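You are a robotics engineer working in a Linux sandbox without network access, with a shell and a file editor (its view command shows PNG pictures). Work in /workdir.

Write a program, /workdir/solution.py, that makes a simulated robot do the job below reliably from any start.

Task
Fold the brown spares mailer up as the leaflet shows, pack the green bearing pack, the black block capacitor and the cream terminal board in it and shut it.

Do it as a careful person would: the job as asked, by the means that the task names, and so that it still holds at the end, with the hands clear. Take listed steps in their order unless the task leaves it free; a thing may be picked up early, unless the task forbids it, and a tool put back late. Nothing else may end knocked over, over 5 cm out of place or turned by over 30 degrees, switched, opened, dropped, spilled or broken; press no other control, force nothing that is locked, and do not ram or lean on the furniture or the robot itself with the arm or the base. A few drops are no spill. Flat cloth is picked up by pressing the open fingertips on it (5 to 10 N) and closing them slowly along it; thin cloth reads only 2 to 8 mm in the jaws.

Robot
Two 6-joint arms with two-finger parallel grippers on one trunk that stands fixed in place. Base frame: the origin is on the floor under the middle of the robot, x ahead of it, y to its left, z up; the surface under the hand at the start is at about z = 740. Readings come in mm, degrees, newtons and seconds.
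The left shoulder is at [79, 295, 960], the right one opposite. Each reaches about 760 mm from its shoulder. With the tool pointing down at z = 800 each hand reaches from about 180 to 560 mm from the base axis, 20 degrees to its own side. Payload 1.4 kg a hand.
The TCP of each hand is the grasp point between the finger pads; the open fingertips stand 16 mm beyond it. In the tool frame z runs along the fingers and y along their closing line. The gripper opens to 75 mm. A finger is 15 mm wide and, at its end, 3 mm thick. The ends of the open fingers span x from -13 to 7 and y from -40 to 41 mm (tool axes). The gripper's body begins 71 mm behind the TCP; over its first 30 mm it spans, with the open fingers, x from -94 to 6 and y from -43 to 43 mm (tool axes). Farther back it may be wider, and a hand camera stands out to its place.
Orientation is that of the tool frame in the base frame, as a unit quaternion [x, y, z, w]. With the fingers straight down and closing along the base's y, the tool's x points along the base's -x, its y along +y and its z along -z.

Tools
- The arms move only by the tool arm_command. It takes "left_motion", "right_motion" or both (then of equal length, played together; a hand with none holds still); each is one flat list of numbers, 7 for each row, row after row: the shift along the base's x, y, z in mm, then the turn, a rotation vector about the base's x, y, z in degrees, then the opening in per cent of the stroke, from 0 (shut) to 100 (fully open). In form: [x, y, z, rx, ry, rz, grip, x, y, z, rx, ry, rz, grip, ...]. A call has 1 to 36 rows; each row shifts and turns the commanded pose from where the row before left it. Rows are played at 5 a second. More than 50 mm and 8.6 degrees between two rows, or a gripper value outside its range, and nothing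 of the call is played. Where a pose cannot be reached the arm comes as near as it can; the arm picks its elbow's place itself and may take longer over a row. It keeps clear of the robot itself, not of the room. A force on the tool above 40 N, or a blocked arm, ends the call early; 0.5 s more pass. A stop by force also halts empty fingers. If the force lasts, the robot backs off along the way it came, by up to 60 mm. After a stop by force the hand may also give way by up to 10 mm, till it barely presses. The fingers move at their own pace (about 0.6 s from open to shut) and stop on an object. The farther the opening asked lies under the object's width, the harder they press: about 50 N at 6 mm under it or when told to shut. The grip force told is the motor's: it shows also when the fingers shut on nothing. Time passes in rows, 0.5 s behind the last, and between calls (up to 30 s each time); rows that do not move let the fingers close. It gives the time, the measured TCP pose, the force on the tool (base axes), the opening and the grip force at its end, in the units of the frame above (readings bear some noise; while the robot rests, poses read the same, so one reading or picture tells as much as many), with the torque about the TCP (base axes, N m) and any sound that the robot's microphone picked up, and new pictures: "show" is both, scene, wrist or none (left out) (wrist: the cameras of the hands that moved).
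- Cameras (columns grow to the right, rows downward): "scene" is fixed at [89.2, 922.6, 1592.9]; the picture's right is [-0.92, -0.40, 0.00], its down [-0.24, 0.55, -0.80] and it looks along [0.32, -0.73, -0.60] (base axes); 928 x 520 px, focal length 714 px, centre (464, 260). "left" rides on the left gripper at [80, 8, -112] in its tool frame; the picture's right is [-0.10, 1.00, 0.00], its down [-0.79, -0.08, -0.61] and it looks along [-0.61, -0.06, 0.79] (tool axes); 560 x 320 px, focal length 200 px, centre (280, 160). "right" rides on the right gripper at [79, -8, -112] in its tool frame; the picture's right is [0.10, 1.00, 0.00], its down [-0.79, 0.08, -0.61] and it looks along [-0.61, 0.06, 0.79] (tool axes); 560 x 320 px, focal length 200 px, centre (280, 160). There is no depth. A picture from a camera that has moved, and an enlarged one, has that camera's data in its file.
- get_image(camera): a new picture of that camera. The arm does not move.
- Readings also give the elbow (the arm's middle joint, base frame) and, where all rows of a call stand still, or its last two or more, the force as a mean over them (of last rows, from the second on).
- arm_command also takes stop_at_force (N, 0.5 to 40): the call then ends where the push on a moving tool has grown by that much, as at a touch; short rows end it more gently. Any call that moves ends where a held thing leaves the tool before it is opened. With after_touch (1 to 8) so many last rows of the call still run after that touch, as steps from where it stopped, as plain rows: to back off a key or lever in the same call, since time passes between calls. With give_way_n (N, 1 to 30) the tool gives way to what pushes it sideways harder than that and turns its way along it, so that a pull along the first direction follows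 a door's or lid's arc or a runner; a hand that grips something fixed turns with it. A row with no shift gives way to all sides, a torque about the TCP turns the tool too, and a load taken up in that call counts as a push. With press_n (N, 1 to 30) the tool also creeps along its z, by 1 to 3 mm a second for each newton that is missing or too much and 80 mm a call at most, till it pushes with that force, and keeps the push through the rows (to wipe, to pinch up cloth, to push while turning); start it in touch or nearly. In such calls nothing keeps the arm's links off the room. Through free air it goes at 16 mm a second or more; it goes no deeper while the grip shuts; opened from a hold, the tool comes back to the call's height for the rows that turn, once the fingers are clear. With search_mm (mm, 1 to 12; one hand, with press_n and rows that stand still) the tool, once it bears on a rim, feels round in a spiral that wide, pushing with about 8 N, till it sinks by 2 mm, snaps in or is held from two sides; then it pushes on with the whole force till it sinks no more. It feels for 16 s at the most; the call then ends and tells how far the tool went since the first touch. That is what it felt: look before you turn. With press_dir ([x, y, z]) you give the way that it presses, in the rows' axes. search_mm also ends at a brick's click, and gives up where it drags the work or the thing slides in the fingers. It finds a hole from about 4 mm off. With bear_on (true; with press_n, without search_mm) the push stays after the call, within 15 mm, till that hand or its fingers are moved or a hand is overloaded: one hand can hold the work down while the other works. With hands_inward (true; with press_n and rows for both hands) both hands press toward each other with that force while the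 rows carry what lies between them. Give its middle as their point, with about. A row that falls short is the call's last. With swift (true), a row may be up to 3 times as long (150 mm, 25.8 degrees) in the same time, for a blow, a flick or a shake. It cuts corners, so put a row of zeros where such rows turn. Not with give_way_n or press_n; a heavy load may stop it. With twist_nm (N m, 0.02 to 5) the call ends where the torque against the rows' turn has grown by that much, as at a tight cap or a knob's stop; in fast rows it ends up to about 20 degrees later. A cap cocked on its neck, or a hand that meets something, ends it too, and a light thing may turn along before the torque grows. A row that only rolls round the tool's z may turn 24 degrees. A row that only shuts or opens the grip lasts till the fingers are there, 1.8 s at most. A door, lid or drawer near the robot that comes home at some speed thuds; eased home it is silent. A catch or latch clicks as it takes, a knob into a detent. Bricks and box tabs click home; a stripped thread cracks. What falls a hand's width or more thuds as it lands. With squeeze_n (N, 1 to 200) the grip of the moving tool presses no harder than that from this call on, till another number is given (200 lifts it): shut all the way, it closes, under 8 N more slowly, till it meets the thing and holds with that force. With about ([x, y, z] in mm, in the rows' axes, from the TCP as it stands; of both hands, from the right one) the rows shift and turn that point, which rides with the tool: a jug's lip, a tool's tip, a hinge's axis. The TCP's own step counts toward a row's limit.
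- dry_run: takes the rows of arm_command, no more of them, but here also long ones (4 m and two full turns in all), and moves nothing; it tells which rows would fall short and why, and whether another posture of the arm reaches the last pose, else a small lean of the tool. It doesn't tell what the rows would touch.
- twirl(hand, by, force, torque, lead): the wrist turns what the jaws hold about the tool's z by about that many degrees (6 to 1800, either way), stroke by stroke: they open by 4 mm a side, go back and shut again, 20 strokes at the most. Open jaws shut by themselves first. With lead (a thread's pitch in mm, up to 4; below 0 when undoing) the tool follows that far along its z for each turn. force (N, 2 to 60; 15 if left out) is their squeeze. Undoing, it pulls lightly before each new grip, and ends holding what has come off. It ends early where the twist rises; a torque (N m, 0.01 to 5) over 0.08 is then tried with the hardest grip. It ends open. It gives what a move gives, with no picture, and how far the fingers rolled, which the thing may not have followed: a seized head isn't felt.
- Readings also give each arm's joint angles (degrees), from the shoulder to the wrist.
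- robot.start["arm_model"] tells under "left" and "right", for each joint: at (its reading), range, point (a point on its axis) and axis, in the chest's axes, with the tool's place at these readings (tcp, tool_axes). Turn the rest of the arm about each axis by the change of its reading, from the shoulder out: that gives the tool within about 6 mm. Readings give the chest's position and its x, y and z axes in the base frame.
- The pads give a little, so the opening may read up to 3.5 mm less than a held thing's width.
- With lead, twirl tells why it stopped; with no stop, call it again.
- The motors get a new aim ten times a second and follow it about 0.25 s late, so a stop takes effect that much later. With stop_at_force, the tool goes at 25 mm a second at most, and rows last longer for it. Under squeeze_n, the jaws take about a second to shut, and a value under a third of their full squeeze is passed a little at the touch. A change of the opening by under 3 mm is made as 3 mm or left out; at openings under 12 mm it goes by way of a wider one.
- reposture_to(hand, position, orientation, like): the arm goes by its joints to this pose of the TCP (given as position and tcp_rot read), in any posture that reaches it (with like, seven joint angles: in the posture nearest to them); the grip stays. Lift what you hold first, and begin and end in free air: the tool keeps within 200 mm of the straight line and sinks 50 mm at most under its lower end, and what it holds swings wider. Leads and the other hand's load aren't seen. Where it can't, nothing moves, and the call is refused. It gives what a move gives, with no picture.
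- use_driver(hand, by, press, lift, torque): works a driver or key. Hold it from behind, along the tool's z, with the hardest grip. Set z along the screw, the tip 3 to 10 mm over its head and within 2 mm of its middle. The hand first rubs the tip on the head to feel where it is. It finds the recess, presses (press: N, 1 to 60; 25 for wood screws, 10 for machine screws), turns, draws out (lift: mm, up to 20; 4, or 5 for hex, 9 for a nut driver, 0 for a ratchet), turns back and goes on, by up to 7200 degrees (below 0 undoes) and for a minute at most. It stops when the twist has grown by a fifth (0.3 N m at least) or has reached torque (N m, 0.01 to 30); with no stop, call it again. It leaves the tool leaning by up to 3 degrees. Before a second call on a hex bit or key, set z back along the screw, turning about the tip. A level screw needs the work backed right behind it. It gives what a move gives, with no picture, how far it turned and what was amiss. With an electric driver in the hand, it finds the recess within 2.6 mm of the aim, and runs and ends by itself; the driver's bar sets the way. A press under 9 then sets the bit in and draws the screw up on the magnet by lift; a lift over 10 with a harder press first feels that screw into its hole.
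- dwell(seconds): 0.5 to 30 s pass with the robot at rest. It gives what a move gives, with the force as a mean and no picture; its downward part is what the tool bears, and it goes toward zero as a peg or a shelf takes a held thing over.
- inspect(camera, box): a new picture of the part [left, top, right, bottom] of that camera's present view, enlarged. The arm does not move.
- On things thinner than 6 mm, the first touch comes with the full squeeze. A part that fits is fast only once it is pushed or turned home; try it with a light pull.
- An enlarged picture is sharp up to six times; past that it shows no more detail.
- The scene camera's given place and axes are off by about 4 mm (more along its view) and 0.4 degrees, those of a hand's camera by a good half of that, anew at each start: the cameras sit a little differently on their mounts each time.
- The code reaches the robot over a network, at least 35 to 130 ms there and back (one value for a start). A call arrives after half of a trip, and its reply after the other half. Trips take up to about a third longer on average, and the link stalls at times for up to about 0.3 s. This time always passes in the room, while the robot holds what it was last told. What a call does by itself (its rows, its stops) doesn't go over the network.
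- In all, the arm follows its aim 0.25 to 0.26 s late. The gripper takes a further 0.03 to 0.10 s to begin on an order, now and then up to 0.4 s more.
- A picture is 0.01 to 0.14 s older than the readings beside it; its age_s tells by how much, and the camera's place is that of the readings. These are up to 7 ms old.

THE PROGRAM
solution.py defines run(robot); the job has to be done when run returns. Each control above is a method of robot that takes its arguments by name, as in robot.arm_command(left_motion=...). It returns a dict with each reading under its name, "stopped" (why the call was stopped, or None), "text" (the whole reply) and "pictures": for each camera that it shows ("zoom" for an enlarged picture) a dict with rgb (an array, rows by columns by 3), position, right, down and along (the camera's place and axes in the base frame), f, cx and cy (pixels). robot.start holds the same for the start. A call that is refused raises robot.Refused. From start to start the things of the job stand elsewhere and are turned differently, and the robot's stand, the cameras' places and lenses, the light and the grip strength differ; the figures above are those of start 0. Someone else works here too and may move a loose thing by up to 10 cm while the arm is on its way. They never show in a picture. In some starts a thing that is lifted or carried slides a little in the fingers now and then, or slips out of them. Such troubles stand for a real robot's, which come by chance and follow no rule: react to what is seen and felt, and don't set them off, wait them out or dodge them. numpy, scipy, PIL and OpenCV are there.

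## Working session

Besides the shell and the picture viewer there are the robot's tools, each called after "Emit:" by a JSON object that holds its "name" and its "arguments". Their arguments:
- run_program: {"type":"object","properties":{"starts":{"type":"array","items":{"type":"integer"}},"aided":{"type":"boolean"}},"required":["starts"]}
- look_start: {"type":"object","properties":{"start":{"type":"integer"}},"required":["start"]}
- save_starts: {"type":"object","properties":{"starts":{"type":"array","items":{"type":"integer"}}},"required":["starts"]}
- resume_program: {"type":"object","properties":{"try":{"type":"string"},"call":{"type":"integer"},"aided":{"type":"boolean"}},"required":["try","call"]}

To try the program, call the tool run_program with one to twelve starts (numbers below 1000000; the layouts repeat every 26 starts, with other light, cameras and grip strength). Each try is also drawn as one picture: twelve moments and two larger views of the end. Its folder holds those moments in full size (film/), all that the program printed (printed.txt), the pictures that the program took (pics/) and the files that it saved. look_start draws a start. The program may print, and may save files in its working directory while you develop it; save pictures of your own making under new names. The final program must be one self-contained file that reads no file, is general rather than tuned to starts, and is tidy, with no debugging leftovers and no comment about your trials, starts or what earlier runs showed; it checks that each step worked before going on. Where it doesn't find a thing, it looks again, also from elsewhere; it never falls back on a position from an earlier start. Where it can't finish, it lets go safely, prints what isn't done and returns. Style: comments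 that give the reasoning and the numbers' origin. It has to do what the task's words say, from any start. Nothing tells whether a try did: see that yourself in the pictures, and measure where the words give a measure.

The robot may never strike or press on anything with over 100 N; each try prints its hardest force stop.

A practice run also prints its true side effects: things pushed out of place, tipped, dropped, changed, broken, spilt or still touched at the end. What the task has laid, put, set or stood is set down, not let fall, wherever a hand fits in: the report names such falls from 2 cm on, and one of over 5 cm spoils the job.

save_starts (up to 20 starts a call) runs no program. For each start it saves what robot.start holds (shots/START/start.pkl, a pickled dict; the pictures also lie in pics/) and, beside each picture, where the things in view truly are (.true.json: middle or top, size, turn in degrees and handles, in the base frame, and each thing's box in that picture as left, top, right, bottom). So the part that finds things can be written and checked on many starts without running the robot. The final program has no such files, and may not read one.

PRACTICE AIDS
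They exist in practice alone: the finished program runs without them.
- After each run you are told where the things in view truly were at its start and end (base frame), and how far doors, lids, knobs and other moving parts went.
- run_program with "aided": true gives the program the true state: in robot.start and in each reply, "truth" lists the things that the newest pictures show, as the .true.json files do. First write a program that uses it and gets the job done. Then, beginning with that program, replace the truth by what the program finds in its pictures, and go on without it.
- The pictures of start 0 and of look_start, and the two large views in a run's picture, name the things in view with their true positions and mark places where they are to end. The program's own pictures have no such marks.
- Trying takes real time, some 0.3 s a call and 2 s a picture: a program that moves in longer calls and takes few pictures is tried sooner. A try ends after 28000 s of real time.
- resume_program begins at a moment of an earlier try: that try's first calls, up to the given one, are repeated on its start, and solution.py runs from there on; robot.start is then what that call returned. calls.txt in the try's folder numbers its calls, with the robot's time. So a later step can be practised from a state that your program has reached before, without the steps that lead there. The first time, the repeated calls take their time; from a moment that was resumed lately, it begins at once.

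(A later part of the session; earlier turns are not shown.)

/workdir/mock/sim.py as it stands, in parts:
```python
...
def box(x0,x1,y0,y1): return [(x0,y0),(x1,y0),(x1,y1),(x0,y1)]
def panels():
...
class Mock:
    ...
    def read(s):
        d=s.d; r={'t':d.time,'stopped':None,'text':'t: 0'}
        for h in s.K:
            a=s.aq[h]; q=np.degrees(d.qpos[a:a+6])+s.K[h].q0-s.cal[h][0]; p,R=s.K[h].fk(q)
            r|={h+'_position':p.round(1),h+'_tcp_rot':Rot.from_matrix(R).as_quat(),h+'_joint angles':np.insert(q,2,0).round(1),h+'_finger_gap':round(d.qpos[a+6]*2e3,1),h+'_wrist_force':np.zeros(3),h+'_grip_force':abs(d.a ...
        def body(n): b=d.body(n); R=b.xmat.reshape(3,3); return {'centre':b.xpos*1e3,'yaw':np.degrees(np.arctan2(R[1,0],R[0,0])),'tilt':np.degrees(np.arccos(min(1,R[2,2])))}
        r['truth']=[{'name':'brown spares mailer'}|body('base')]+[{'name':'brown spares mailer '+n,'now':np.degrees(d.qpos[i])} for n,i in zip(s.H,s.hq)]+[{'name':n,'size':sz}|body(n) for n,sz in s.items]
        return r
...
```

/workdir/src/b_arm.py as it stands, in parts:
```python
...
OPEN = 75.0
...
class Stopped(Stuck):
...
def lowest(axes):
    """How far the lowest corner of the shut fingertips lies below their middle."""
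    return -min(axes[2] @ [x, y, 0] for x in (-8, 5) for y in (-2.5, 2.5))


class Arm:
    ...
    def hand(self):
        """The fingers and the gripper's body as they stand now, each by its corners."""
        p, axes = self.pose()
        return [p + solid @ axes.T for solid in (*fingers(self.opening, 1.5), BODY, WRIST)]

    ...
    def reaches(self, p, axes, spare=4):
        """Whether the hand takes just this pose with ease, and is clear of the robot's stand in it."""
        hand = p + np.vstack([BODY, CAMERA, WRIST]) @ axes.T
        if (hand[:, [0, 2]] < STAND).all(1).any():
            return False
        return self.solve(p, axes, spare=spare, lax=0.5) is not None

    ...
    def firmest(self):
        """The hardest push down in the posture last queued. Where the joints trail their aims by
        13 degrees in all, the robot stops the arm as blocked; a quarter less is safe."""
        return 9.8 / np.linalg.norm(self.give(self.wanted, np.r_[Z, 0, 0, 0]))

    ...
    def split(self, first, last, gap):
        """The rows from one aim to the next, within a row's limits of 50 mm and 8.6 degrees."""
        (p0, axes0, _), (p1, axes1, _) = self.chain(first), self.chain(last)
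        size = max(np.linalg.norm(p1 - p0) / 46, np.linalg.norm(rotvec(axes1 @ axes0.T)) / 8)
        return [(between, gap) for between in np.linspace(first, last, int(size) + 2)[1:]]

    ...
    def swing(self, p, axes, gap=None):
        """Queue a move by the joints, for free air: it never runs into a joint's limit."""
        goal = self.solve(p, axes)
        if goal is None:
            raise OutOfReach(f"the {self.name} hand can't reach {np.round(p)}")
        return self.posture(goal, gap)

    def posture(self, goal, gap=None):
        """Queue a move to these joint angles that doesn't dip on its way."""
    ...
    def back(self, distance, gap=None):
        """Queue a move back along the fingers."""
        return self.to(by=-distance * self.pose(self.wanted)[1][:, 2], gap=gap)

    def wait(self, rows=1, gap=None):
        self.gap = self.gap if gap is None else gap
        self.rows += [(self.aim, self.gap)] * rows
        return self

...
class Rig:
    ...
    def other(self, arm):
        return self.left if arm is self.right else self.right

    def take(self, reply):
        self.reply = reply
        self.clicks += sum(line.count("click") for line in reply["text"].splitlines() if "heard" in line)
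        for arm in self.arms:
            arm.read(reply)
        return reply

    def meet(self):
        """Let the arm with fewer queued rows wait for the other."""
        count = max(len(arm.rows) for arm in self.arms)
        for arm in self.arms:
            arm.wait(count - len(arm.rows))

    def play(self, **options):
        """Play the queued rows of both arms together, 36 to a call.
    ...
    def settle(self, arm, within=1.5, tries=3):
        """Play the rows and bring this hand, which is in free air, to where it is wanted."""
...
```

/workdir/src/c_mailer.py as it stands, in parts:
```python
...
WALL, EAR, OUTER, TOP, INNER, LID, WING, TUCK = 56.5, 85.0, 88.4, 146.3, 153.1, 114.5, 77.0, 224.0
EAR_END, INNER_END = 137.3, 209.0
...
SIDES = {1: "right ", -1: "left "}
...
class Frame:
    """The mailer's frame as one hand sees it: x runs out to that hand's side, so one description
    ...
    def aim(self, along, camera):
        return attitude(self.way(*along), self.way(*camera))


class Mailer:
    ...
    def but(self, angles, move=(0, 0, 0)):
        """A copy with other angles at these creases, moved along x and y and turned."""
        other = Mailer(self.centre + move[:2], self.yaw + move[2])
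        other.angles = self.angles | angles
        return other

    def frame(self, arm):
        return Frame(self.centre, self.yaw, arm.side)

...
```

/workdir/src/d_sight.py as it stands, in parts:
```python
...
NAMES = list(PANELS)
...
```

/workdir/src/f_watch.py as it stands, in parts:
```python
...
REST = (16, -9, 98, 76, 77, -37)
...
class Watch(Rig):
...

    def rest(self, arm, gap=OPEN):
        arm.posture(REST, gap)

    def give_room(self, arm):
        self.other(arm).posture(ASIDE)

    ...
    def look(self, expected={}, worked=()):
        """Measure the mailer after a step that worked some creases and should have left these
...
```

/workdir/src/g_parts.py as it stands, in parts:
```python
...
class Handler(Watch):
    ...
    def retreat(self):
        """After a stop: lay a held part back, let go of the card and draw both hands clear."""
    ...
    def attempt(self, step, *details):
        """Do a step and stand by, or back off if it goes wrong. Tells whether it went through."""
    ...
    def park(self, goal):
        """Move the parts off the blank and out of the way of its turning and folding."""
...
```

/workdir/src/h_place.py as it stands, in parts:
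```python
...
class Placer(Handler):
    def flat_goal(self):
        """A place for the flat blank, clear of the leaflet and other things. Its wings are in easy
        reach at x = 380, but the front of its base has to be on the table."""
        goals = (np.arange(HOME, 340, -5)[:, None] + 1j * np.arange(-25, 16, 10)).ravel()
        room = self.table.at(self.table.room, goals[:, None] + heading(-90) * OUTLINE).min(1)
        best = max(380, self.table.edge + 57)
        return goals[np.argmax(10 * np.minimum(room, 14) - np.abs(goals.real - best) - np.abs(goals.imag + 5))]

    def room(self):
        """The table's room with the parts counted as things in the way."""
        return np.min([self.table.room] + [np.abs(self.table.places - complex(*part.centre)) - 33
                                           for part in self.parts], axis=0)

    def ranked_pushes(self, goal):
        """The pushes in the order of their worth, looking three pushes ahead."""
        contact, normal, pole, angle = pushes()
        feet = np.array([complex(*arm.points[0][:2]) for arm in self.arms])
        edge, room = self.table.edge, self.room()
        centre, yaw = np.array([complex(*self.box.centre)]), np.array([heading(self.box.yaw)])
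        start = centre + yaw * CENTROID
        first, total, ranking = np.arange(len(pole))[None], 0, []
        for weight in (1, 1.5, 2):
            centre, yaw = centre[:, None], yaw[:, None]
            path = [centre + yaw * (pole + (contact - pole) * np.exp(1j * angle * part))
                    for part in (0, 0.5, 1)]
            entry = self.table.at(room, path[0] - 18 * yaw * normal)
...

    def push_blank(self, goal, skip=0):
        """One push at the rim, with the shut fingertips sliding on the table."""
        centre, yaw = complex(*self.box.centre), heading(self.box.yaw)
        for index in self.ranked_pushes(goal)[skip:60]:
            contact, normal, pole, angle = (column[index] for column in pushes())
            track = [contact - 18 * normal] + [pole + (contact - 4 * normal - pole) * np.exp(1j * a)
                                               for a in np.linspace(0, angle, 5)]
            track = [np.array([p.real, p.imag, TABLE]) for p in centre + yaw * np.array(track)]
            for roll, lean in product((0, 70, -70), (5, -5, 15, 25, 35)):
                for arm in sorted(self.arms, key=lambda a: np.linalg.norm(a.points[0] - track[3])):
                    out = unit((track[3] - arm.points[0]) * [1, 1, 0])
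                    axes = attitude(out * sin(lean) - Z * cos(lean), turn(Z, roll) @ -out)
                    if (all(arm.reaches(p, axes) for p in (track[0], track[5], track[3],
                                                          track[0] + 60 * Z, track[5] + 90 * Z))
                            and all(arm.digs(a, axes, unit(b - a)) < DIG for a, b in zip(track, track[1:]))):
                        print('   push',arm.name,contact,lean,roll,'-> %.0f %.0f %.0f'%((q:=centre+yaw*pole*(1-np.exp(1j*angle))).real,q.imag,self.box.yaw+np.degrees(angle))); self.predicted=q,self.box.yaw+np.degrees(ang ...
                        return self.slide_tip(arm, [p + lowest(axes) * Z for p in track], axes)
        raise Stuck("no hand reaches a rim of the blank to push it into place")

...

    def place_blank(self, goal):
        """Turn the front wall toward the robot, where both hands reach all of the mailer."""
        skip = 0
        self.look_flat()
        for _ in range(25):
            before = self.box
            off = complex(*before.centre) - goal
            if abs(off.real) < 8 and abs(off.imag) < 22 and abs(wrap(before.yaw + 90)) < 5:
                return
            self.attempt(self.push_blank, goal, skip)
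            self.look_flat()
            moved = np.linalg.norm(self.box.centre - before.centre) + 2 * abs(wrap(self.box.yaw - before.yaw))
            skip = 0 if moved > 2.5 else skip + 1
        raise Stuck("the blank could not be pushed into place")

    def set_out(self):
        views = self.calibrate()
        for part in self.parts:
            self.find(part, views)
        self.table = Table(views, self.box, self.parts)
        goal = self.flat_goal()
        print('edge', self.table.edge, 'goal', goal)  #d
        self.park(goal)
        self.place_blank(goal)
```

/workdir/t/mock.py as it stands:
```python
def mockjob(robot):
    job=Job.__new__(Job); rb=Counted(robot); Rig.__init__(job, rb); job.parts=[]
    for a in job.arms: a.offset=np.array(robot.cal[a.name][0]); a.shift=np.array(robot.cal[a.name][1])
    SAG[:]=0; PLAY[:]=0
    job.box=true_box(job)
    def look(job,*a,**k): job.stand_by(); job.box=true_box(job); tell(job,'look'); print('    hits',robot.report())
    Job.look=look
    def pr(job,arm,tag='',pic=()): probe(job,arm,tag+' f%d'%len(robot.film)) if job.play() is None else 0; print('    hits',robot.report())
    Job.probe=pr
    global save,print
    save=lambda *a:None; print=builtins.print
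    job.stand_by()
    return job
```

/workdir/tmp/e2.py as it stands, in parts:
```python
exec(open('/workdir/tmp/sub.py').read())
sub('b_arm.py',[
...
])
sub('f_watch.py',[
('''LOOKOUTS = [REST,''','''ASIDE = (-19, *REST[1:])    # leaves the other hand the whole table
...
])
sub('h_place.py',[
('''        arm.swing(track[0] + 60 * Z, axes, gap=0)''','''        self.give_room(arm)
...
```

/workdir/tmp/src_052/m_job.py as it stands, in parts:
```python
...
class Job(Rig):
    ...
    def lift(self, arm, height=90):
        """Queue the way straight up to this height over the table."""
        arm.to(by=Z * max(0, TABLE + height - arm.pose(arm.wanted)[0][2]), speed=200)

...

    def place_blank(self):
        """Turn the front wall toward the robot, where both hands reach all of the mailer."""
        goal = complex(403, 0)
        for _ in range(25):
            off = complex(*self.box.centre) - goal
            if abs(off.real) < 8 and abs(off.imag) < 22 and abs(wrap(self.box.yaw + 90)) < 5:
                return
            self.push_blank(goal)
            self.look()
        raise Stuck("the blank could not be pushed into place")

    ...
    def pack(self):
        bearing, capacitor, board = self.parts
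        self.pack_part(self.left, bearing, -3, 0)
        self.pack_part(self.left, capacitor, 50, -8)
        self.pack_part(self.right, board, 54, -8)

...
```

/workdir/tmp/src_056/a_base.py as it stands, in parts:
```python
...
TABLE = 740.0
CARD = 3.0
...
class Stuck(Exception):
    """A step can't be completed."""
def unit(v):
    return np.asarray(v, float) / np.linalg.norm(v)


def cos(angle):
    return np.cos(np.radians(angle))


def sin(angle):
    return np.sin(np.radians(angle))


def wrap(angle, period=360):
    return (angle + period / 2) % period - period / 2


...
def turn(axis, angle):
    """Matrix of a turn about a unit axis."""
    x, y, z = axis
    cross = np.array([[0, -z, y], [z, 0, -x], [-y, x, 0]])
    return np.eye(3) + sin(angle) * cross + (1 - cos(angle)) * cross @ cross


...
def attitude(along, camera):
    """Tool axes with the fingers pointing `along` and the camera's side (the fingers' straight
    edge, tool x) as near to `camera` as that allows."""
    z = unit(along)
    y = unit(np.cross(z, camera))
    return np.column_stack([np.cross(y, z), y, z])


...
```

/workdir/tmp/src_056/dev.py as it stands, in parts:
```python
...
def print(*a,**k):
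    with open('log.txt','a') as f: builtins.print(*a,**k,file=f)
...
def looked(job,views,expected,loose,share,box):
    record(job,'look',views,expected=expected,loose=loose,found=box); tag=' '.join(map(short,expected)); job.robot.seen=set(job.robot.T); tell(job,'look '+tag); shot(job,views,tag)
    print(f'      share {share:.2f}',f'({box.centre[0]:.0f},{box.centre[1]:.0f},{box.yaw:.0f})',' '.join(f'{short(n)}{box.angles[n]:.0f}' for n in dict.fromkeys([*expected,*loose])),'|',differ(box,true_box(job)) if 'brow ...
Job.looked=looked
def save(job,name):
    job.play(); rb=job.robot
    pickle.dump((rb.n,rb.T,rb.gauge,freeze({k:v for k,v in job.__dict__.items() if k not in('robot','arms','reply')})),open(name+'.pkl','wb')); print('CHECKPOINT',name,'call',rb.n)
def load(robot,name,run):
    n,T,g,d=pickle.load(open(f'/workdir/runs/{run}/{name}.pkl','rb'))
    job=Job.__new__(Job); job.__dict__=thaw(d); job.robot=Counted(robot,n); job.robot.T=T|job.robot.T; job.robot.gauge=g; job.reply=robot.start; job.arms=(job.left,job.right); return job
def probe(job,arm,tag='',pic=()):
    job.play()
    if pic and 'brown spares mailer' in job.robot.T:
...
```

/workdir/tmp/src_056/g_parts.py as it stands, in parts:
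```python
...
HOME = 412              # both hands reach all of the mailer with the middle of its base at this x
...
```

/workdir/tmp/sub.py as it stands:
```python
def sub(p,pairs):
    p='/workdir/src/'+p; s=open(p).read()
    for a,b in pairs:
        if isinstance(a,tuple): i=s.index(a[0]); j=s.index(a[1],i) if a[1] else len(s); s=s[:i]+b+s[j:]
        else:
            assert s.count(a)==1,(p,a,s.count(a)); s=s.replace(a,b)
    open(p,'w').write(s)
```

```bash
cd /workdir; rm src/m_job.py; cat > src/k_fold.py <<'E'

# ------------------------------------------------------------------- what all the folds share

# A crease yields at a nearly constant moment, in N mm for each mm of its length. Held for 5 s and
# let go, it keeps 0.57 of the angle that it was bent to. So a panel that has to stand upright by
# itself is first bent to 140 degrees or more.
YIELD = 1.15


class Folder(Placer):
    def fold(self, creases, step, *details, also={}):
        """Do a step, with more effort each time, till the pictures show that it worked. `creases`
        gives the angle that each is expected to keep and the least that will do; `also` tells
        what the step does to others."""
        expected = also | {name: usual for name, (usual, _) in creases.items()}
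        for effort in range(5):
            self.recentre()
            self.attempt(step, *details, effort)
            self.look(expected, list(creases))
            if not (short := [name for name, (_, least) in creases.items() if self.box.angles[name] < least]):
                return
            print('RETRY', short); save(self, f'retry{self.robot.n}')  #d
        raise Stuck(f"the {short[0]} did not stay folded")

    def recentre(self):
        """Bring the mailer back into both hands' reach if it has slid or been moved."""
        for _ in range(3):
            (x, y), angles = self.box.centre, self.box.angles
            straight = abs(y) < 40 and abs(wrap(self.box.yaw + 90)) < 13
            if angles["back wall"] < 10 and not (straight and abs(x - self.goal.real) < 25):
                self.place_blank()
            elif angles["back wall"] > 60 > angles["front wall"] and x < HOME - 8:
                self.attempt(self.tow, self.left)
            elif angles["front wall"] > 60 and angles["lid"] < 10 and not (straight and -14 < x - HOME < 24):
                self.attempt(self.drag, self.left if y > 0 else self.right)
            else:
                return
            self.look()

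    def tow(self, arm):
        """Push the mailer away from the robot by the foot of its back wall."""
        f = self.box.frame(arm)
        axes = f.aim((-0.15, 0.85, -1), X)
        start = f.at(0, 25, CARD + 6) + lowest(axes) * Z
        arm.swing(start + f.way(0, -25, 70), axes, 0).to(start)
        self.settle(arm, 2)
        arm.to(start + f.way(0, 25, 0), speed=50)
        arm.to(by=(HOME + 3 - self.box.centre[0]) * X, push=X, speed=50).wait(1)
        arm.to(by=f.way(0, -15, 8)).to(by=f.way(0, -35, 75))

    def drag(self, arm):
        """Pinch the front wall beside its notch and draw the mailer home."""
        f, home = self.box.frame(arm), Frame((HOME + 4, 0), -90, arm.side)
        along, grip = (-0.3, 0, -1), (38, -WALL - 42 * cos(self.box.angles["front wall"]), 42)
        self.give_room(arm)
        arm.swing(f.at(*grip) + 80 * Z, f.aim(along, X), 40).to(f.at(*grip) + 28 * Z)
        self.settle(arm, 3)
        arm.to(f.at(*grip), speed=60).wait(4, 0)
        self.play(squeeze_n=15)
        arm.to(home.at(*grip), home.aim(along, X), push=unit(home.origin - f.origin + Z), speed=50)
        arm.wait(1).to().wait(2, 30).to(by=80 * Z)
        self.play(squeeze_n=200)

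    def prise(self, arm, crease, out, width, top, effort, least_lean=0):
        """Start a flap that lies flat on the table, so that a fingertip fits under it.

        The open jaws straddle it: one fingertip slides on the table up to its rim, the other then
        bears on the card behind the crease. They close gently, and a quick roll about the second,
        up to the angle `top`, carries the rim up by friction. The crease keeps a third of that.
        """
        f = self.box.frame(arm)
        rim = f.at(*crease, 0) + width * f.way(*out)
        out, ahead = f.way(*out), f.way(out[1], out[0], 0)
        behind = OPEN - width

        def across(roll):
            return out * cos(roll) + Z * sin(roll)

        def pose(pivot, roll, lean, gap=OPEN):
            axes = attitude(across(roll - 90) * cos(lean) + ahead * sin(lean), -ahead)
            return pivot + 5 * sin(lean) * Z + across(roll) * gap / 2, axes

        def borne(push, roll, offset):
            """A push that is borne so far inward of the jaws' middle."""
            return np.r_[push, np.cross(-offset * across(roll), push)]

        def outer_tip():
            """How far it is beyond the rim, and over the table."""
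            p, axes = arm.pose()
            tip = p + axes[:, 1] * np.sign(axes[:, 1] @ out) * OPEN / 2 - rim
            return tip @ out, tip[2] - 5 * sin(lean)

        # Rolled back by 7 degrees, the hand lands on its outer fingertip alone, 6 mm off the rim.
        pivot = rim + 6 * out - OPEN * across(-7)
        lean = next((lean for lean in range(least_lean, 41, 5)
                     if all(arm.reaches(*pose(pivot, roll, lean)) for roll in (-7, top))), 40)
        p, axes = pose(pivot, -7, lean)
        arm.swing(p + 50 * Z - 20 * ahead, axes, OPEN).to(p + 8 * Z, speed=80)
        force = min(18 + 2 * min(effort, 2), arm.firmest())
        self.settle(arm)
        arm.to(p - Z, speed=30).to(push=borne(-3 * Z, -7, -OPEN / 2))
        self.play()
        print('lean', lean, 'force %.1f' % force, 'landed %.1f %.1f' % outer_tip())  #d
        down = 2 * Z * (outer_tip()[1] > -3.5)      # else the rim is beyond the table's edge
        for count in range(1, 8):
            if outer_tip()[0] < -1.5:
                break
            arm.to(p - 4 * count * out, push=borne(-down - 2 * out, -7, -OPEN / 2))
            self.play()
        print('slid', count, '%.1f %.1f' % outer_tip())  #d
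        pivot = rim + (outer_tip()[0] - OPEN) * out + CARD * Z
        arm.wanted = arm.q
        arm.to(*pose(pivot, -3, lean), push=-4 * Z).to(push=borne(-force * Z, -3, 0.35 * OPEN))
        self.play()
        arm.wait(4, 68)
        self.play(squeeze_n=0.7 * force)    # any harder, and the inner fingertip slides
        print('gap', arm.opening, 'miss', arm.miss())  #d
        for roll in np.linspace(0, top, 7)[1:]:
            gap = np.sqrt(width ** 2 - (behind * sin(roll)) ** 2) + behind * cos(roll)
            arm.to(*pose(pivot, roll, lean, gap), gap=50, push=borne(-force * Z, roll, gap / 2))
        arm.wait(1)
        self.probe(arm, 'rolled')  #d
        self.play()
        arm.wait(2, OPEN).to().to(by=5 * out + 15 * Z).to(p + 60 * Z - 20 * ahead, axes)
        self.play(squeeze_n=200)

    def press(self, arm, p, axes, force):
        """Queue the shut fingertips down on the card at p."""
        p = p + lowest(axes) * Z
        arm.swing(p + 75 * Z, axes, 0).to(p + 6 * Z).to(p, speed=30)
        arm.to(push=-min(force, arm.firmest()) * Z)

    def hold(self, holder, x, y, along, camera, force=14):
        """The mailer weighs half a newton, and a long crease takes 4 N at its panel's end: one hand
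        has to hold the base down while the other folds."""
        f = self.box.frame(holder)
        self.press(holder, f.at(x, y, CARD), f.aim(along, camera), force)

    def release(self, arm):
        """Queue both hands away from the mailer, the holding one last."""
        holder = self.other(arm)
        self.lift(arm, 130)
        self.meet()
        arm.posture(REST, OPEN)
        holder.to().to(by=90 * unit(Z - holder.pose(holder.wanted)[1][:, 2])).posture(REST, OPEN)

    def slip_under(self, arm, entry, inside, axes, drag=1.5, gap=0):
        """Slide the lower fingertip under a prised flap, from `entry` on the table to `inside`.

        A tilted finger that is pushed along the table digs in, so it feels the table first and
        then keeps 1.5 to 3 mm above it.
        """
        level = lowest(axes) * Z + gap / 2 * axes[:, 1] * np.sign(axes[2, 1])
        arm.swing(entry + level + 55 * Z, axes, gap).to(entry + level + 7 * Z)
        self.settle(arm, 2.5)
        arm.to(entry + level - Z, speed=40).to(push=-4 * Z)
        self.play()
        felt = arm.pose()[0][2] + 0.7 - TABLE - level[2]    # 4 N bend the arm by 0.7 mm unseen
        print('felt %.1f' % felt)  #d
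        if felt > -5:                                       # else the entry lies beyond the table's edge
            level += felt * Z
        arm.to(entry + level + 1.5 * Z)
        self.settle(arm, 1.2)
        arm.to(inside + level + (1.5 + np.linalg.norm(inside - entry) / 20) * Z, speed=50,
               push=drag * unit(inside - entry))
        self.probe(arm, 'under')  #d
        self.play()

    def insist(self, arm, seconds):
        """Push harder till the fingertips are where they are wanted, and stay: a crease that is
        held takes more set."""
        self.play()
        for _ in range(3):
            way = unit(arm.push[:3])
            short = arm.miss() @ way
            if short < 1.8:
                break
            arm.to(push=arm.push[:3] + way * min(3, 0.3 * short))
            self.play()
        self.probe(arm, 'flat')  #d
        self.dwell(seconds)

    def dwell(self, seconds):
        self.play()
        self.take(self.robot.dwell(seconds=seconds))
E
cat > src/l_walls.py <<'E'

# ------------------------------------------------- the front and back walls, and their ears


class WallFolder(Folder):
    def walls(self):
        """The front wall is prised first, since the hand that does it needs the room over the back
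        wall. The back wall has no rim of its own: it is raised by a wing of the lid."""
        self.fold({"front wall": (16, 9)}, self.prise_front, self.right)
        arm = min(self.arms, key=lambda arm: np.linalg.norm(self.box.frame(arm).at(100, 174, 0) - arm.points[0]))
        save(self, 'prised')  #d
        self.fold({SIDES[arm.side] + "lid wing": (17, 9)}, self.prise_wing, arm)
        save(self, 'wing')  #d
        self.fold({"back wall": (27, 19)}, self.lift_lid, arm)
        self.fold({"back wall": (80, 65)}, self.crease_back, arm)
        save(self, 'back')  #d
        # Bent right over, the front wall splays its ears on the side panels.
        self.fold({"front wall": (88, 80)}, self.crease_front, self.right,
                  also={side + "front ear": -18 for side in SIDES.values()})
        save(self, 'walls')  #d

    def prise_front(self, arm, effort):
        self.prise(arm, (45, -WALL), -Y, 57.8, 34 + 2 * effort, effort)

    def prise_wing(self, arm, effort):
        self.prise(arm, (WING, 174), X, 48.8, 30 + 2 * effort, effort)

    def lift_lid(self, arm, effort):
        """Pinch the prised wing and carry the lid up about the back wall's crease, which keeps
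        some 27 of those 60 degrees."""
        f = self.box.frame(arm)
        axes = f.aim((-cos(35) * cos(26), cos(35) * sin(26), -sin(35)), -Y)
        hinge, line = f.at(0, WALL, CARD / 2), np.cross(f.way(0, 1, 0), Z)
        pinch = f.at(WING + 22 * cos(38), 178, CARD / 2 + 22 * sin(38))

        def carry(angle, push):
            arm.to(hinge + turn(line, angle) @ (pinch - hinge), turn(line, 0.85 * angle) @ axes,
                   push=turn(line, angle) @ Z * push, speed=100)

        self.hold(self.other(arm), 10, -3, (-0.4, 0.3, -1), X)
        self.slip_under(arm, f.at(138, 174, 0), f.at(104, 178, 0), axes, drag=0.5, gap=36)
        arm.to(pinch, gap=0, speed=30).wait(4)
        self.play(squeeze_n=20)
        self.probe(arm, 'wing held')  #d
        for angle in np.linspace(0, 60 + 2 * effort, 7)[1:]:
            carry(angle, 2)
        arm.wait(5)
        self.probe(arm, 'lifted')  #d
        for angle in (50, 40, 30):
            carry(angle, 0)
        self.play()
        arm.wait(3, 30).back(55)
        self.play(squeeze_n=200)
        self.release(arm)

    def crease_back(self, arm, effort):
        """The shut fingers come in from the side under the lid and sweep it upright. Then they drop
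        below the lid's crease and bend the wall alone over the base."""
        f = self.box.frame(arm)
        top, low = 140 + 3 * effort, min(self.box.angles["back wall"], 80) - 14

        def pose(angle, radius, x, rise, bearing):
            """The fingertips 6 mm behind the wall at this angle; rise and bearing are the hand's."""
            p = f.at(x, WALL + radius * cos(angle) + 6 * sin(angle), CARD / 2 + radius * sin(angle) - 6 * cos(angle))
            return p, f.aim((-cos(rise) * cos(bearing), cos(rise) * sin(bearing), -sin(rise)), -Y)

        self.hold(self.other(arm), 10, -3, (-0.15, 0.85, -1), X)
        entry, axes = pose(low, 78, 165, 27, 10)
        arm.swing(entry + f.way(15, 0, 50), axes, 0).to(entry)
        self.settle(arm, 2.5)
        arm.to(*pose(low, 78, 100, 27, 10)).to(*pose(low + 1, 76, 62, 27, 10))
        for angle, *rest in ((30, 74, 62, 25, 6), (48, 73, 64, 23, 0), (66, 72, 66, 22, -5),
                             (84, 70, 66, 22, -8), (88, 42, 66, 22, -8)):
            if angle > low:
                arm.to(*pose(angle, *rest), push=2 * f.way(0, -sin(angle), cos(angle)))
        for angle in np.linspace(100, top, 6):
            arm.to(*pose(angle, 44, 66, 26, 0), push=angle / 30 * f.way(0, -sin(angle), cos(angle)))
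        self.insist(arm, 8)
        for angle in np.linspace(top, 68, 5)[1:]:
            arm.to(*pose(angle, 40, 66, 22, 0))
        arm.to(by=f.way(85, 0, 15))
        self.release(arm)

    def crease_front(self, arm, effort):
        """The shut fingertips lift the prised wall by its rim and bend it over the base."""
        f, x = self.box.frame(arm), 40
        now, top = self.box.angles["front wall"], 149 + min(effort, 3)

        def axes(angle):
            """The hand leans out of the way of the wall and of the holding hand."""
            return f.aim((-np.interp(angle, [30, 100], [0.2, 0.7]), np.interp(angle, [20, 75], [0.52, 0.85]), -1), X)

        def arc(angle, radius):
            return f.at(x, -WALL - radius * cos(angle) - 5 * sin(angle),
                        CARD / 2 + radius * sin(angle) - 5 * cos(angle))

        # The wall's angle and the fingertips' y and z while its rim rides on them.
        path = [stop for stop in ((20, -111.5, 9), (32, -107.5, 20), (45, -99, 31), (60, -86, 41),
                                  (75, -73, 47), (90, -61, 49)) if stop[0] > now - 25]
        self.hold(self.other(arm), 25, 16, (-0.7, 0.16, -1), X, 20)
        if now < 40:
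            self.slip_under(arm, f.at(x, -121, 0), f.at(x, -112, 0), axes(0), drag=0)
        else:
            angle, y, z = path[0]
            arm.swing(f.at(x, y - 15, z + 60), axes(angle), 0).to(f.at(x, y - 15, z))
            self.settle(arm, 3)
        for angle, y, z in path:
            square, along = f.way(0, sin(angle), cos(angle)), f.way(0, cos(angle), -sin(angle))
            arm.to(f.at(x, y, z), axes(angle), speed=60,
                   push=(2.2 + angle / 35) * square + max(0, 1.5 - angle / 50) * along)
        self.probe(arm, 'upright')  #d
        for angle in np.linspace(102, top, 5):
            arm.to(arc(angle, 46), axes(angle), push=5 * f.way(0, sin(angle), cos(angle)))
        self.insist(arm, 9)
        for angle in np.linspace(top, 70, 5)[1:]:
            arm.to(arc(angle, 44))
        self.release(arm)

    def hold_inside(self, holder):
        self.hold(holder, 28, -8, (-0.3, 0.55, -1), -Y)

    def fold_ears(self, arm, effort):
        """The hand comes down well out to the side, clear of the lid and its wing."""
        f = self.box.frame(arm)
        self.hold_inside(self.other(arm))
        arm.swing(f.at(215, 0, 75), f.aim((-cos(20), 0.1, -sin(20)), -Y), 0)
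        for end, ear in ((1, "back ear"), (-1, "front ear")):
            if self.box.angles[SIDES[arm.side] + ear] < 68:
                self.fold_ear(arm, end)
        self.release(arm)

    def fold_ear(self, arm, end):
        """Sweep the back (1) or the front (-1) ear round to 155 degrees, which leaves it at 86."""
        f = self.box.frame(arm)
        bearing = 16 if end > 0 else 5
        axes = f.aim((-cos(20) * cos(bearing), cos(20) * sin(bearing), -sin(20)), -Y)

        def arc(angle, radius=38):
            return f.at(EAR + radius * cos(angle) + 8 * sin(angle),
                        end * (WALL - radius * sin(angle) + 8 * cos(angle)), 20)

        start = arc(-36, 44)
        arm.to(start + f.way(50, 0, 20), axes, speed=160).to(start + f.way(35, 0, 0))
        self.settle(arm, 3)
        arm.to(start)
        for angle in np.linspace(0, 155, 9):
            arm.to(arc(angle), push=angle / 200 * f.way(-sin(angle), -end * cos(angle), 0))
        self.insist(arm, 5)
        for angle in (130, 105, 80):
            arm.to(arc(angle))
        arm.to(by=f.way(60, 0, 10))
E
cat > src/m_sides.py <<'E'

# ------------------------------------------------------------------------------- the side walls


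class SideJaws:
    """A hand at a side wall. Its upper fingertip bears on the inner wall, 38 mm from the crease;
    the lower one later holds the outer wall up. The tilt is the fingers' from upright, outward."""
    Y, RADIUS = -14, 38

    def __init__(self, arm, box):
        self.arm, self.f = arm, box.frame(arm)

    def at(self, x, z):
        return self.f.at(x, self.Y, z)

    def ray(self, angle):
        """The way of a panel that is folded up so far from flat."""
        return self.f.way(cos(angle), 0, sin(angle))

    def axes(self, tilt):
        """The hand leans toward the robot to keep its body off the lid."""
        lean = np.interp(tilt, [35, 55], [32, 22])
        return self.f.aim((-sin(tilt) * cos(lean), sin(lean), -cos(tilt) * cos(lean)), -Y)

    def contact(self, outer, inner):
        """Where the upper fingertip is with the outer wall at one angle and the inner wall at the
        other to it. Of the two creases between them the one farther from the finger yields first.
        While the inner wall is flatter than the finger, its rim rides on the finger."""
        top, way = outer + np.interp(inner, [0, 50, 120, 150], [0, 16, 75, 92]), outer + inner
        steep, rest = max(way, 42), INNER_END - INNER - self.RADIUS
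        return (self.at(OUTER, CARD / 2) + (TOP - OUTER) * self.ray(outer) + (INNER - TOP) * self.ray(top)
                + (self.RADIUS + rest) * self.ray(way) - rest * self.ray(steep) + 3.5 * self.ray(steep - 90))

    def to(self, p, tilt, gap, force=(0, 0, 0), couple=0, shut=False):
        """Queue the upper fingertip to p, where it pushes with that force."""
        middle = p + gap / 2 * self.ray(-tilt)
        moment = np.cross(p - middle, force) + couple * np.cross(self.ray(0), self.ray(90))
        self.arm.to(middle, self.axes(tilt), 0 if shut else gap, speed=70, push=np.r_[force, moment])

    def between(self, p, lower, force=(0, 0, 0)):
        """The same, with the lower fingertip at a point too."""
        gap = np.linalg.norm(p - lower)
        self.to(p, np.degrees(np.arcsin((p - lower)[2] / gap)), gap, force)

    def straddle(self, p, tilt, x, force, **more):
        """The same, with the lower finger touching the outer wall at x: with its tip or, tilted
        inward, with its face on the wall's top corner."""
        out, _, up = self.f.axes.T @ (self.at(x, 60) - p)
        self.to(p, tilt, out / cos(tilt) if tilt > 0 else out * cos(tilt) - up * sin(tilt), force, **more)


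class SideFolder(WallFolder):
    def sides(self):
        """An inner wall is prised only after that side's ears, or the hand would hook it."""
        for arm in (self.right, self.left):
            side = SIDES[arm.side]
            self.fold({side + "front ear": (86, 68), side + "back ear": (86, 68)}, self.fold_ears, arm)
            self.fold({side + "inner wall": (11, 7.5)}, self.prise_side, arm)
        save(self, 'ears')  #d
        self.latch_side(self.left, True)
        save(self, 's1')  #d
        self.latch_side(self.right, False)
        save(self, 's2')  #d

    def prise_side(self, arm, effort):
        """No farther than 36 degrees: a crease that was bent more would later yield before the one
        above it, and the tabs would miss their slots."""
        self.prise(arm, (INNER, -10), X, INNER_END - INNER, 36, effort, least_lean=20)

    def latch_side(self, arm, first):
        """Each of the two tabs clicks as it drops into its slot, and the wall then stays upright."""
        side, self.clicks = SIDES[arm.side], 0
        locked = {side + name: angle for name, angle in (
            ("outer wall", 89.5), ("wall top", 82), ("inner wall", 98), ("front ear", 90), ("back ear", 90))}
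        for count in range(4):
            self.recentre()
            self.attempt(self.roll_side, arm, first)
            self.look(locked | {"front wall": 88, "back wall": 89} | ({} if first else {"lid": -27}),
                      [side + "outer wall"])
            if self.box.angles[side + "outer wall"] > 80 and (self.clicks >= 2 or count >= 2):
                self.box, self.free = self.box.but(locked), self.free - set(locked)
                return
            print('RETRY side', self.clicks); save(self, f'retry{self.robot.n}')  #d
        raise Stuck(f"the {side}side wall did not latch")

    def roll_side(self, arm, first):
        """The wall's top clears the ears only while the front and back walls are within 5 degrees
        of upright. Till the first side holds them so, the hands have to."""
        holder = self.other(arm)
        if first:
            self.hold_inside(holder)
            self.prop(arm, -1)
            self.unprop(arm, -1)
        else:
            self.lean_lid_back(holder)
        self.raise_side(arm)
        self.meet()
        holder.to().back(95)
        if first:
            self.prop(holder, 1)
        else:
            holder.posture(REST, OPEN)
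        self.probe(arm, 'propped')  #d
        self.play()
        self.close_side(arm)
        if first:
            self.unprop(holder, 1)
        self.play()
        arm.wait(2, 50).to().back(70)
        self.play(squeeze_n=200)
        self.lift(arm, 130)

    def prop(self, arm, end):
        """Push the back (1) or the front (-1) wall upright, where its ears meet the base."""
        f = self.box.frame(arm)
        axes = f.aim((-2.2, 0.1, -1), -Y) if end > 0 else f.aim((-1, 0.5, -1), X - Y)
        arm.swing(f.at(165, 0, 85), axes, 0).to(f.at(165, end * 95, 60)).to(f.at(62, end * 90, 42))
        self.settle(arm, 3)
        arm.to(f.at(62, 60 if end > 0 else -64, 42), push=f.way(0, -1.2 * end, 0), speed=60).wait(2)

    def unprop(self, arm, end):
        f = self.box.frame(arm)
        arm.to(f.at(66, end * 85, 42)).to(f.at(165, end * 95, 70))

    def lean_lid_back(self, holder):
        """Hold the base, and bend the lid back with the gripper's body so that it is out of the way
        of the hands that pack. The body meets it 82 mm behind the fingertips and 85 mm above."""
        f = self.box.frame(holder)
        self.hold(holder, 20, 0, (-0.3, 0.55, -1), -Y)
        holder.to(axes=f.aim((-0.2, 0.03, -1), -Y),
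                  push=np.r_[f.way(0, 3, -14), np.cross(f.way(0, 82, 85), f.way(0, 3.3, -3.3))]).wait(8)
        holder.to(axes=f.aim((-0.3, 0.55, -1), -Y), push=-14 * Z)

    def raise_side(self, arm):
        """Lift the side by its inner wall while the jaws open, till the outer wall is upright
        against the lower fingertip and the inner wall lies level under the upper one."""
        jaws = SideJaws(arm, self.box)
        if self.box.angles[SIDES[arm.side] + "outer wall"] > 25:    # it has been up before, and stands half rolled
            p, lower = jaws.contact(90, 86), jaws.at(94, 30)
            arm.swing(jaws.at(170, 120), jaws.axes(35), 60)
            for out, up in ((55, 45), (55, 8), (0, 8)):
                jaws.between(p + jaws.f.way(out, 0, up), lower + jaws.f.way(out, 0, up))
            return
        self.slip_under(arm, jaws.at(220, 0), jaws.at(195, 0), jaws.axes(55))
        for outer, inner, gap in ((10, 20, 0), (20, 22, 0), (30, 24, 20), (40, 26, 45), (52, 28, 68),
                                  (66, 30, 70), (78, 34, 70)):
            jaws.to(jaws.contact(outer, inner), 56, gap, (1 + outer / 100) * jaws.ray(outer + inner / 2 + 90))
        # The push on the inner wall, square to it, turns from inward to downward.
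        for outer, inner, x, z, inward, down in ((90, 36, 108, 34, 2.4, 1.5), (91, 52, 102, 32, 2, 2.5),
                                                 (91, 70, 97, 31, 1.1, 3.3), (90, 86, 94, 30, 0.5, 3.8)):
            jaws.between(jaws.contact(outer, inner), jaws.at(x, z), inward * jaws.ray(180) - down * Z)

    def close_side(self, arm):
        """Roll the inner wall down and pinch it to the outer one. The tabs would jam on the base,
        so the hand rolls outward as it shuts, which lifts them; rolled inward, it drives them home."""
        jaws = SideJaws(arm, self.box)
        for inner, tilt, x in ((102, 22, 93), (118, 10, 92), (132, 0, 91), (145, -7, 91), (157, -12, 90.5)):
            jaws.straddle(jaws.contact(89, inner), tilt, x, -4.5 * Z)
        self.probe(arm, 'rolled')  #d
        self.play()
        for x, z, tilt in ((69, 24, -10), (74, 26, -6), (80, 28, 0)):
            jaws.straddle(jaws.at(x, z), tilt, 90, -4 * Z, shut=True)
        arm.wait(3)
        self.play(squeeze_n=22)
        self.probe(arm, 'pinched')  #d
        for z, tilt in ((26.5, -7), (25, -14), (23, -21)):
            jaws.straddle(jaws.at(80, z), tilt, 90, -9 * Z, shut=True, couple=400)
            self.play()
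            self.probe(arm, f'down {tilt}')  #d
            if self.clicks >= 2:
                break
        arm.to(arm.pose()[0], jaws.axes(0), push=-2 * Z)
E
cat > src/n_lid.py <<'E'

# -------------------------------------------------------------------------------------- the lid

DEPTH = TUCK - LID      # of the lid, from its hinge to the tuck's crease


class LidFrame(Frame):
    """The mailer's frame once the back wall is upright. The lid's angles count from upright toward
    the front."""

    def __init__(self, arm, box):
        super().__init__(box.centre, box.yaw, arm.side)

    def ray(self, angle):
        return self.way(0, -sin(angle), cos(angle))

    def on_lid(self, x, height, lid):
        return self.at(x, WALL + 1, LID - WALL + CARD / 2) + height * self.ray(lid)


class Job(SideFolder):
    def flaps(self):
        """A wing under 88 degrees would land on the side wall's top."""
        for arm in (self.right, self.left):
            self.fold({SIDES[arm.side] + "lid wing": (93, 89)}, self.fold_wing, arm)
        save(self, 'wings')  #d
        self.fold({"tuck": (52, 40)}, self.crease_tuck, self.left, also={"lid": -12})
        save(self, 'flaps')  #d

    def shut(self):
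        self.fold({"lid": (90, 86)}, self.shut_lid, self.right, also={"tuck": 88})

    def fold_wing(self, arm, effort):
        """The other hand clasps its own side wall meanwhile."""
        holder = self.other(arm)
        f = self.box.frame(holder)
        p = f.at(85, -28, 46)
        holder.swing(p + 65 * Z, f.aim((0, sin(40), -cos(40)), -Y), 36).to(p + 25 * Z)
        self.settle(holder, 2)
        holder.to(p, speed=60).wait(3, 6).to(push=-7 * Z)
        self.pinch_wing(arm, min(170, 156 + 6 * effort))
        self.meet()
        holder.to().wait(2, 36).to(by=65 * Z)
        self.lift(arm, 160)

    def pinch_wing(self, arm, top):
        """The hand comes from the side. Its front finger sweeps the wing round while the other goes
        behind the lid; then the jaws close till the wing is at the angle `top`."""
        f = LidFrame(arm, self.box)
        lid, wing = self.box.angles["lid"], self.box.angles[SIDES[arm.side] + "lid wing"]
        up, front = f.ray(lid), f.ray(lid + 90)
        axes = attitude(f.way(-cos(15), 0, 0) - up * sin(15) - front * sin(10), -up)
        across = axes[:, 1] * np.sign(axes[:, 1] @ front)

        def jaws(x, ahead, gap, push=(0, 0, 0), speed=80):
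            """`ahead` is how far the front finger's pad is in front of the lid. The wing is swept
            low down, or the lid would give instead."""
            p = f.on_lid(x, np.interp(x, [42, 77], [56, 43]), lid) + ahead * front
            arm.to(p - gap / 2 * across, axes, gap, push, speed)

        def behind(angle):
            """The jaws whose front finger bears on the wing at this angle, 37 mm from its crease."""
            ahead = 37 * sin(angle) - 3 * cos(angle) + np.interp(angle, [0, 20, 60, 100], [0, 10, 8, 0])
            gap = max(30, ahead + np.interp(angle, [70, 120], [20, 8]))
            return WING + 37 * cos(angle) + 2 * sin(angle), ahead, gap

        x, ahead, gap = (113, -16, 30) if wing < 40 else behind(wing - 25)
        arm.swing(f.on_lid(155, 70, lid) + (ahead - 10) * front - gap / 2 * across, axes, gap)
        jaws(x, ahead, gap)
        self.settle(arm, 3)
        for angle in range(0 if wing < 40 else 80, 121, 20):
            force = np.clip((angle - wing) / 10, 0, 2.8)
            jaws(*behind(angle), force * (f.way(-sin(angle), 0, 0) + max(0, cos(angle)) * front))
        ahead = 48.8 * sin(top) - 5
        jaws(42, 30, 39, f.way(-2, 0, 0))
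        jaws(26, 27, 37, f.way(-2, 0, 0))
        jaws(26, ahead, ahead + 11)
        arm.wait(2)
        self.probe(arm, 'wing pinched')  #d
        self.dwell(6)
        jaws(27, 40, 54)
        jaws(36, 58, OPEN)
        jaws(130, 68, OPEN, speed=150)

    def crease_tuck(self, arm, effort):
        """Pinch the tuck at its crease and roll it forward to 95 degrees. It keeps some 53, so that
        its spring will hold the shut lid against the front wall."""
        f, lid = LidFrame(arm, self.box), self.box.angles["lid"]

        def pose(lid, pitch, gap, beyond=8):
            """The rear finger's pad on the tuck, which points along `pitch`."""
            axes = attitude(-f.ray(pitch) * cos(20) - f.way(sin(20), 0, 0), f.way(1, 0, 0))
            return f.on_lid(15, DEPTH, lid) + beyond * f.ray(pitch) + (gap - CARD) / 2 * f.ray(pitch - 90), axes

        arm.swing(*pose(lid, lid + 38, 60, 75), 60).to(*pose(lid, lid + 38, 60, 25))
        self.settle(arm, 2.5)
        arm.to(*pose(lid, lid + 38, 60), speed=60)
        for gap in (45, 33, 22, 12, 3):
            arm.to(*pose(lid, lid + 38, gap), gap)
        arm.wait(2, 0)
        self.probe(arm, 'tuck pinched')  #d
        self.play()
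        bend = 170 * np.cross(f.ray(0), f.ray(90))
        for angles in np.linspace((lid, lid + 38), (-14, 78), 6)[1:]:
            arm.to(*pose(*angles, CARD), push=np.r_[-4 * Z, bend])
        self.probe(arm, 'tuck folded')  #d
        self.dwell(6)
        arm.to(*pose(-12, 60, CARD), push=-4 * Z).to(*pose(-9, 46, CARD), push=-3 * Z).to().wait(2, 30).back(70)

    def shut_lid(self, arm, effort):
        """The front fingertip sticks on the tuck and steers both creases: the tuck has to be at
        103 degrees or more to pass inside the front wall. The lid is caged between the fingers till
        the tuck is in; then the rear finger presses it home."""
        f, radius = LidFrame(arm, self.box), 36
        lid0 = self.box.angles["lid"]
        tuck0 = min(self.box.angles["tuck"], 73)    # it is seen edge on, and never keeps more
        cage = 2 * radius * cos(113 / 2) + CARD * sin(113 / 2)
        lead = np.zeros(3)

        def on_tuck(lid, tuck, clear=0):
            return (f.on_lid(8, DEPTH, lid) + radius * f.ray(lid + tuck)
                    + (CARD / 2 + clear) * f.ray(lid + tuck - 90))

        def on_back(lid):
            return f.on_lid(8, DEPTH - radius, lid) + CARD / 2 * f.ray(lid - 90)

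        def pose(front, pitch, gap=cage):
            """The hand whose front fingertip's lowest corner is at this point."""
            axes = attitude(f.ray(180 + pitch) * cos(22) - f.way(sin(22), 0, 0), f.way(1, 0, 0))
            return front + gap / 2 * f.ray(pitch - 90) - 5 * axes[:, 0], axes, gap

        def balance(lid, tuck):
            """The push on the tuck that matches both creases' moments."""
            square = YIELD * 145 / radius * np.clip((tuck - tuck0) / 42, 0, 1)
            hinge = YIELD * 154 * np.clip((lid - lid0) / 20, 0, 1)
            along = (hinge - square * (radius + DEPTH * cos(tuck))) / (DEPTH * sin(tuck))
            return square * f.ray(lid + tuck + 90) + along * f.ray(lid + tuck)

        def follow(p, axes, gap, push, tries):
            """The wrist gives by 4 mm a newton, so what the hand misses is added to its aim."""
            for _ in range(tries):
                arm.to(p + lead, axes, gap, push, speed=50)
                self.play()
                miss = f.way(*(f.axes.T @ (p - arm.pose()[0]) * [0, 1, 1]))
                lead[:] = np.clip(lead + 0.7 * miss, -18, 18)
                if np.linalg.norm(miss) < 2:
                    break
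            return np.linalg.norm(miss)

        if lid0 > 68:       # the tuck is in already
            self.press(arm, on_back(lid0), pose(on_back(lid0), 0)[1], 8)
            arm.to(on_back(91), push=-12 * Z, speed=30)
        else:
            arm.swing(*pose(on_tuck(lid0, tuck0, 32), 22)).to(*pose(on_tuck(lid0, tuck0, 10), 22))
            self.settle(arm, 2)
            # The tuck leads, which keeps the push within the fingertip's friction. The cage closes
            # early, while its push is still mostly downward and doesn't slide the box.
            caged = max(38, lid0 + 8)
            tucks = np.maximum.accumulate([tuck0, tuck0 + 14, 82, 90, 95, 104, 113])
            for part, tuck in zip((0, 0.1, 0.24, 0.44, 0.72, 0.9, 1), tucks):
                lid, pitch = lid0 + part * (caged - lid0), np.interp(part, [0, 0.72, 1], [22, 15, caged - 33.5])
                follow(*pose(on_tuck(lid, tuck), pitch), balance(lid, tuck), 1 if part < 1 else 3)
                if part in (0, 0.44, 1): self.probe(arm, f'{lid:.0f} {tuck:.0f}', [arm.name]); print('lead', lead)  #d
            for lid in np.linspace(caged, 67, 5)[1:]:
                miss = follow(*pose(on_tuck(lid, 113), lid - 33.5), f.way(0, 1.5, -3), 2 if lid < 67 else 3)
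            self.probe(arm, f'{lid:.0f}', [arm.name]); print('lead', lead, miss)  #d
            if miss > 7:
                raise Stopped("the lid does not come down")
            for lid, pitch, gap in ((72, 22, 46), (77, 11, 58), (83, 3, 72), (91, 0, 72)):
                p, axes, gap = pose(on_back(lid) - gap * f.ray(pitch - 90), pitch, gap)
                arm.to(p + lead / 2, axes, gap, np.r_[-5 * Z, np.cross(gap / 2 * f.ray(pitch - 90), -5 * Z)], 40)
            arm.to(push=-9 * Z)
        self.probe(arm, 'shut', ['scene'])  #d
        self.dwell(8)
        arm.to(arm.pose()[0]).to(by=60 * Z, speed=60)


def run(robot):
    job = Job(robot)
    steps = [("set the blank out", job.set_out), ("raise the front and back walls", job.walls),
             ("fold the ears in and roll the side walls", job.sides), ("pack the parts", job.pack),
             ("fold the wings and the tuck", job.flaps), ("shut the lid", job.shut)]
    try:
        while steps:
            steps[0][1]()
            del steps[0]
    except (Stuck, robot.Refused) as trouble:
        with suppress(Stuck, robot.Refused):
            job.retreat()
        print(f"Stopped: {trouble}. Not done: " + "; ".join(name for name, _ in steps) + ".")
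E
cat > tmp/e3.py <<'E'
exec(open('/workdir/tmp/sub.py').read())
sub('f_watch.py',[('''    def rest(self, arm, gap=OPEN):
        arm.posture(REST, gap)

''','')])
sub('h_place.py',[
('def ranked_pushes(self, goal):','def ranked_pushes(self):'),
('''        edge, room = self.table.edge, self.room()''','''        goal, edge, room = self.goal, self.table.edge, self.room()'''),
('def push_blank(self, goal, skip=0):','def push_blank(self, skip):'),
('self.ranked_pushes(goal)','self.ranked_pushes()'),
('def place_blank(self, goal):','def place_blank(self):'),
('complex(*before.centre) - goal','complex(*before.centre) - self.goal'),
('self.attempt(self.push_blank, goal, skip)','self.attempt(self.push_blank, skip)'),
('''        goal = self.flat_goal()
        print('edge', self.table.edge, 'goal', goal)  #d
        self.park(goal)
        self.place_blank(goal)''','''        self.goal = self.flat_goal()
        print('edge', self.table.edge, 'goal', self.goal)  #d
        self.park(self.goal)
        self.place_blank()'''),
])
sub('dev.py',[("tag=' '.join(map(short,expected))","tag=' '.join(map(short,loose))"),
("for n in dict.fromkeys([*expected,*loose]))","for n in dict.fromkeys([*loose,'front wall','back wall','lid']))"),
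("job.reply=robot.start; job.arms=(job.left,job.right); return job","job.reply=robot.start; job.arms=(job.left,job.right)\n    if 'free' not in d: job.goal=complex(*job.box.centre); job.free={k for k in NAMES[1:] if not(k.split()[0] in('left','right') and 'wing' not in k and job.box.angles[k.split()[0]+' outer wall']>80)}\n    return job"),
])
E
python3 tmp/e3.py; sed -i 's/job.parts=\[\]/job.parts=[]; job.goal=400+0j; job.free=set(NAMES[1:])/' t/mock.py; grep -n "self.rest\|\.rest(" src/*.py; sed -n 1,40p mock/go.py | cut -c1-200; grep -n "def near" -A14 mock/sim.py | cut -c1-200
```

```text
src/b_arm.py:70:        self.restart()
# go.py "Mock args" [film indices] [eye] : run solution.py on my mock
import sys,time,traceback
exec(open('/workdir/mock/sim.py').read())
G={}; exec(compile(open(sys.argv[2] if len(sys.argv)>2 else '/workdir/solution.py').read(),'solution.py','exec'),G)
m=eval('Mock('+sys.argv[1]+')'); t=time.time()
try: G['run'](m)
except Exception: print(''.join(traceback.format_exc().splitlines(True)[-7:]))
print('wall %.0f s, film %d'%(time.time()-t,len(m.film))); pickle.dump(m.film,open('/workdir/tmp/film.pkl','wb')); open('/workdir/tmp/args','w').write(sys.argv[1])
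115:    def near(s,a=0,b=None,margin=22,skip=('tip',)):
116-        m=s.m; d=mujoco.MjData(m); old=m.geom_margin.copy(); m.geom_margin[:]=margin/1e3; m.body_margin[:]=margin/1e3; o={}
117-        for i in range(a,len(s.film) if b is None else b):
118-            d.qpos[:]=s.film[i][1]; mujoco.mj_kinematics(m,d); mujoco.mj_collision(m,d)
119-            for c in range(d.ncon):
120-                N=sorted(m.geom(int(g)).name.split('#')[0] for g in d.contact[c].geom); W=[x.split()[-1] for x in N]; v=d.contact[c].dist*1e3
121-                if v<margin and any(w in('tip','finger','body','motor','motor5','stalk','camera','wrist','fore','upper') for w in W) and not any(w in skip for w in W): o[tuple(N)]=min(o.get(tuple(
122-        m.geom_margin[:]=old; m.body_margin[:]=0
123-        return ', '.join(f"{a}/{b} {v:.0f}@{i}".replace('right ','R').replace('left ','L') for (a,b),(v,i) in sorted(o.items(),key=lambda e:e[1][1]))
124-    def draw(s,qpos,eye,at,W=400,H=300,f=620):
125-        d=mujoco.MjData(s.m); d.qpos[:]=qpos; mujoco.mj_kinematics(s.m,d); al=unit(np.subtract(at,eye)); rt=unit(np.cross(al,[0,0,1.])); C=np.c_[rt,np.cross(al,rt),al]
126-        im=np.full((H,W,3),200,'u1'); Z=np.zeros((H,W),'f4'); uu,vv=np.meshgrid((np.arange(W)-W/2)/f,(np.arange(H)-H/2)/f)
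127-        for n,V in s.V.items():
128-            b=s.m.geom(n).bodyid[0]; X=((V@d.xmat[b].reshape(3,3).T+d.xpos[b])*1e3)
129-            if n=='table': X[:,1]=np.clip(X[:,1],at[1]-300,at[1]+300); X[:,0]=np.clip(X[:,0],0,at[0]+300)
```

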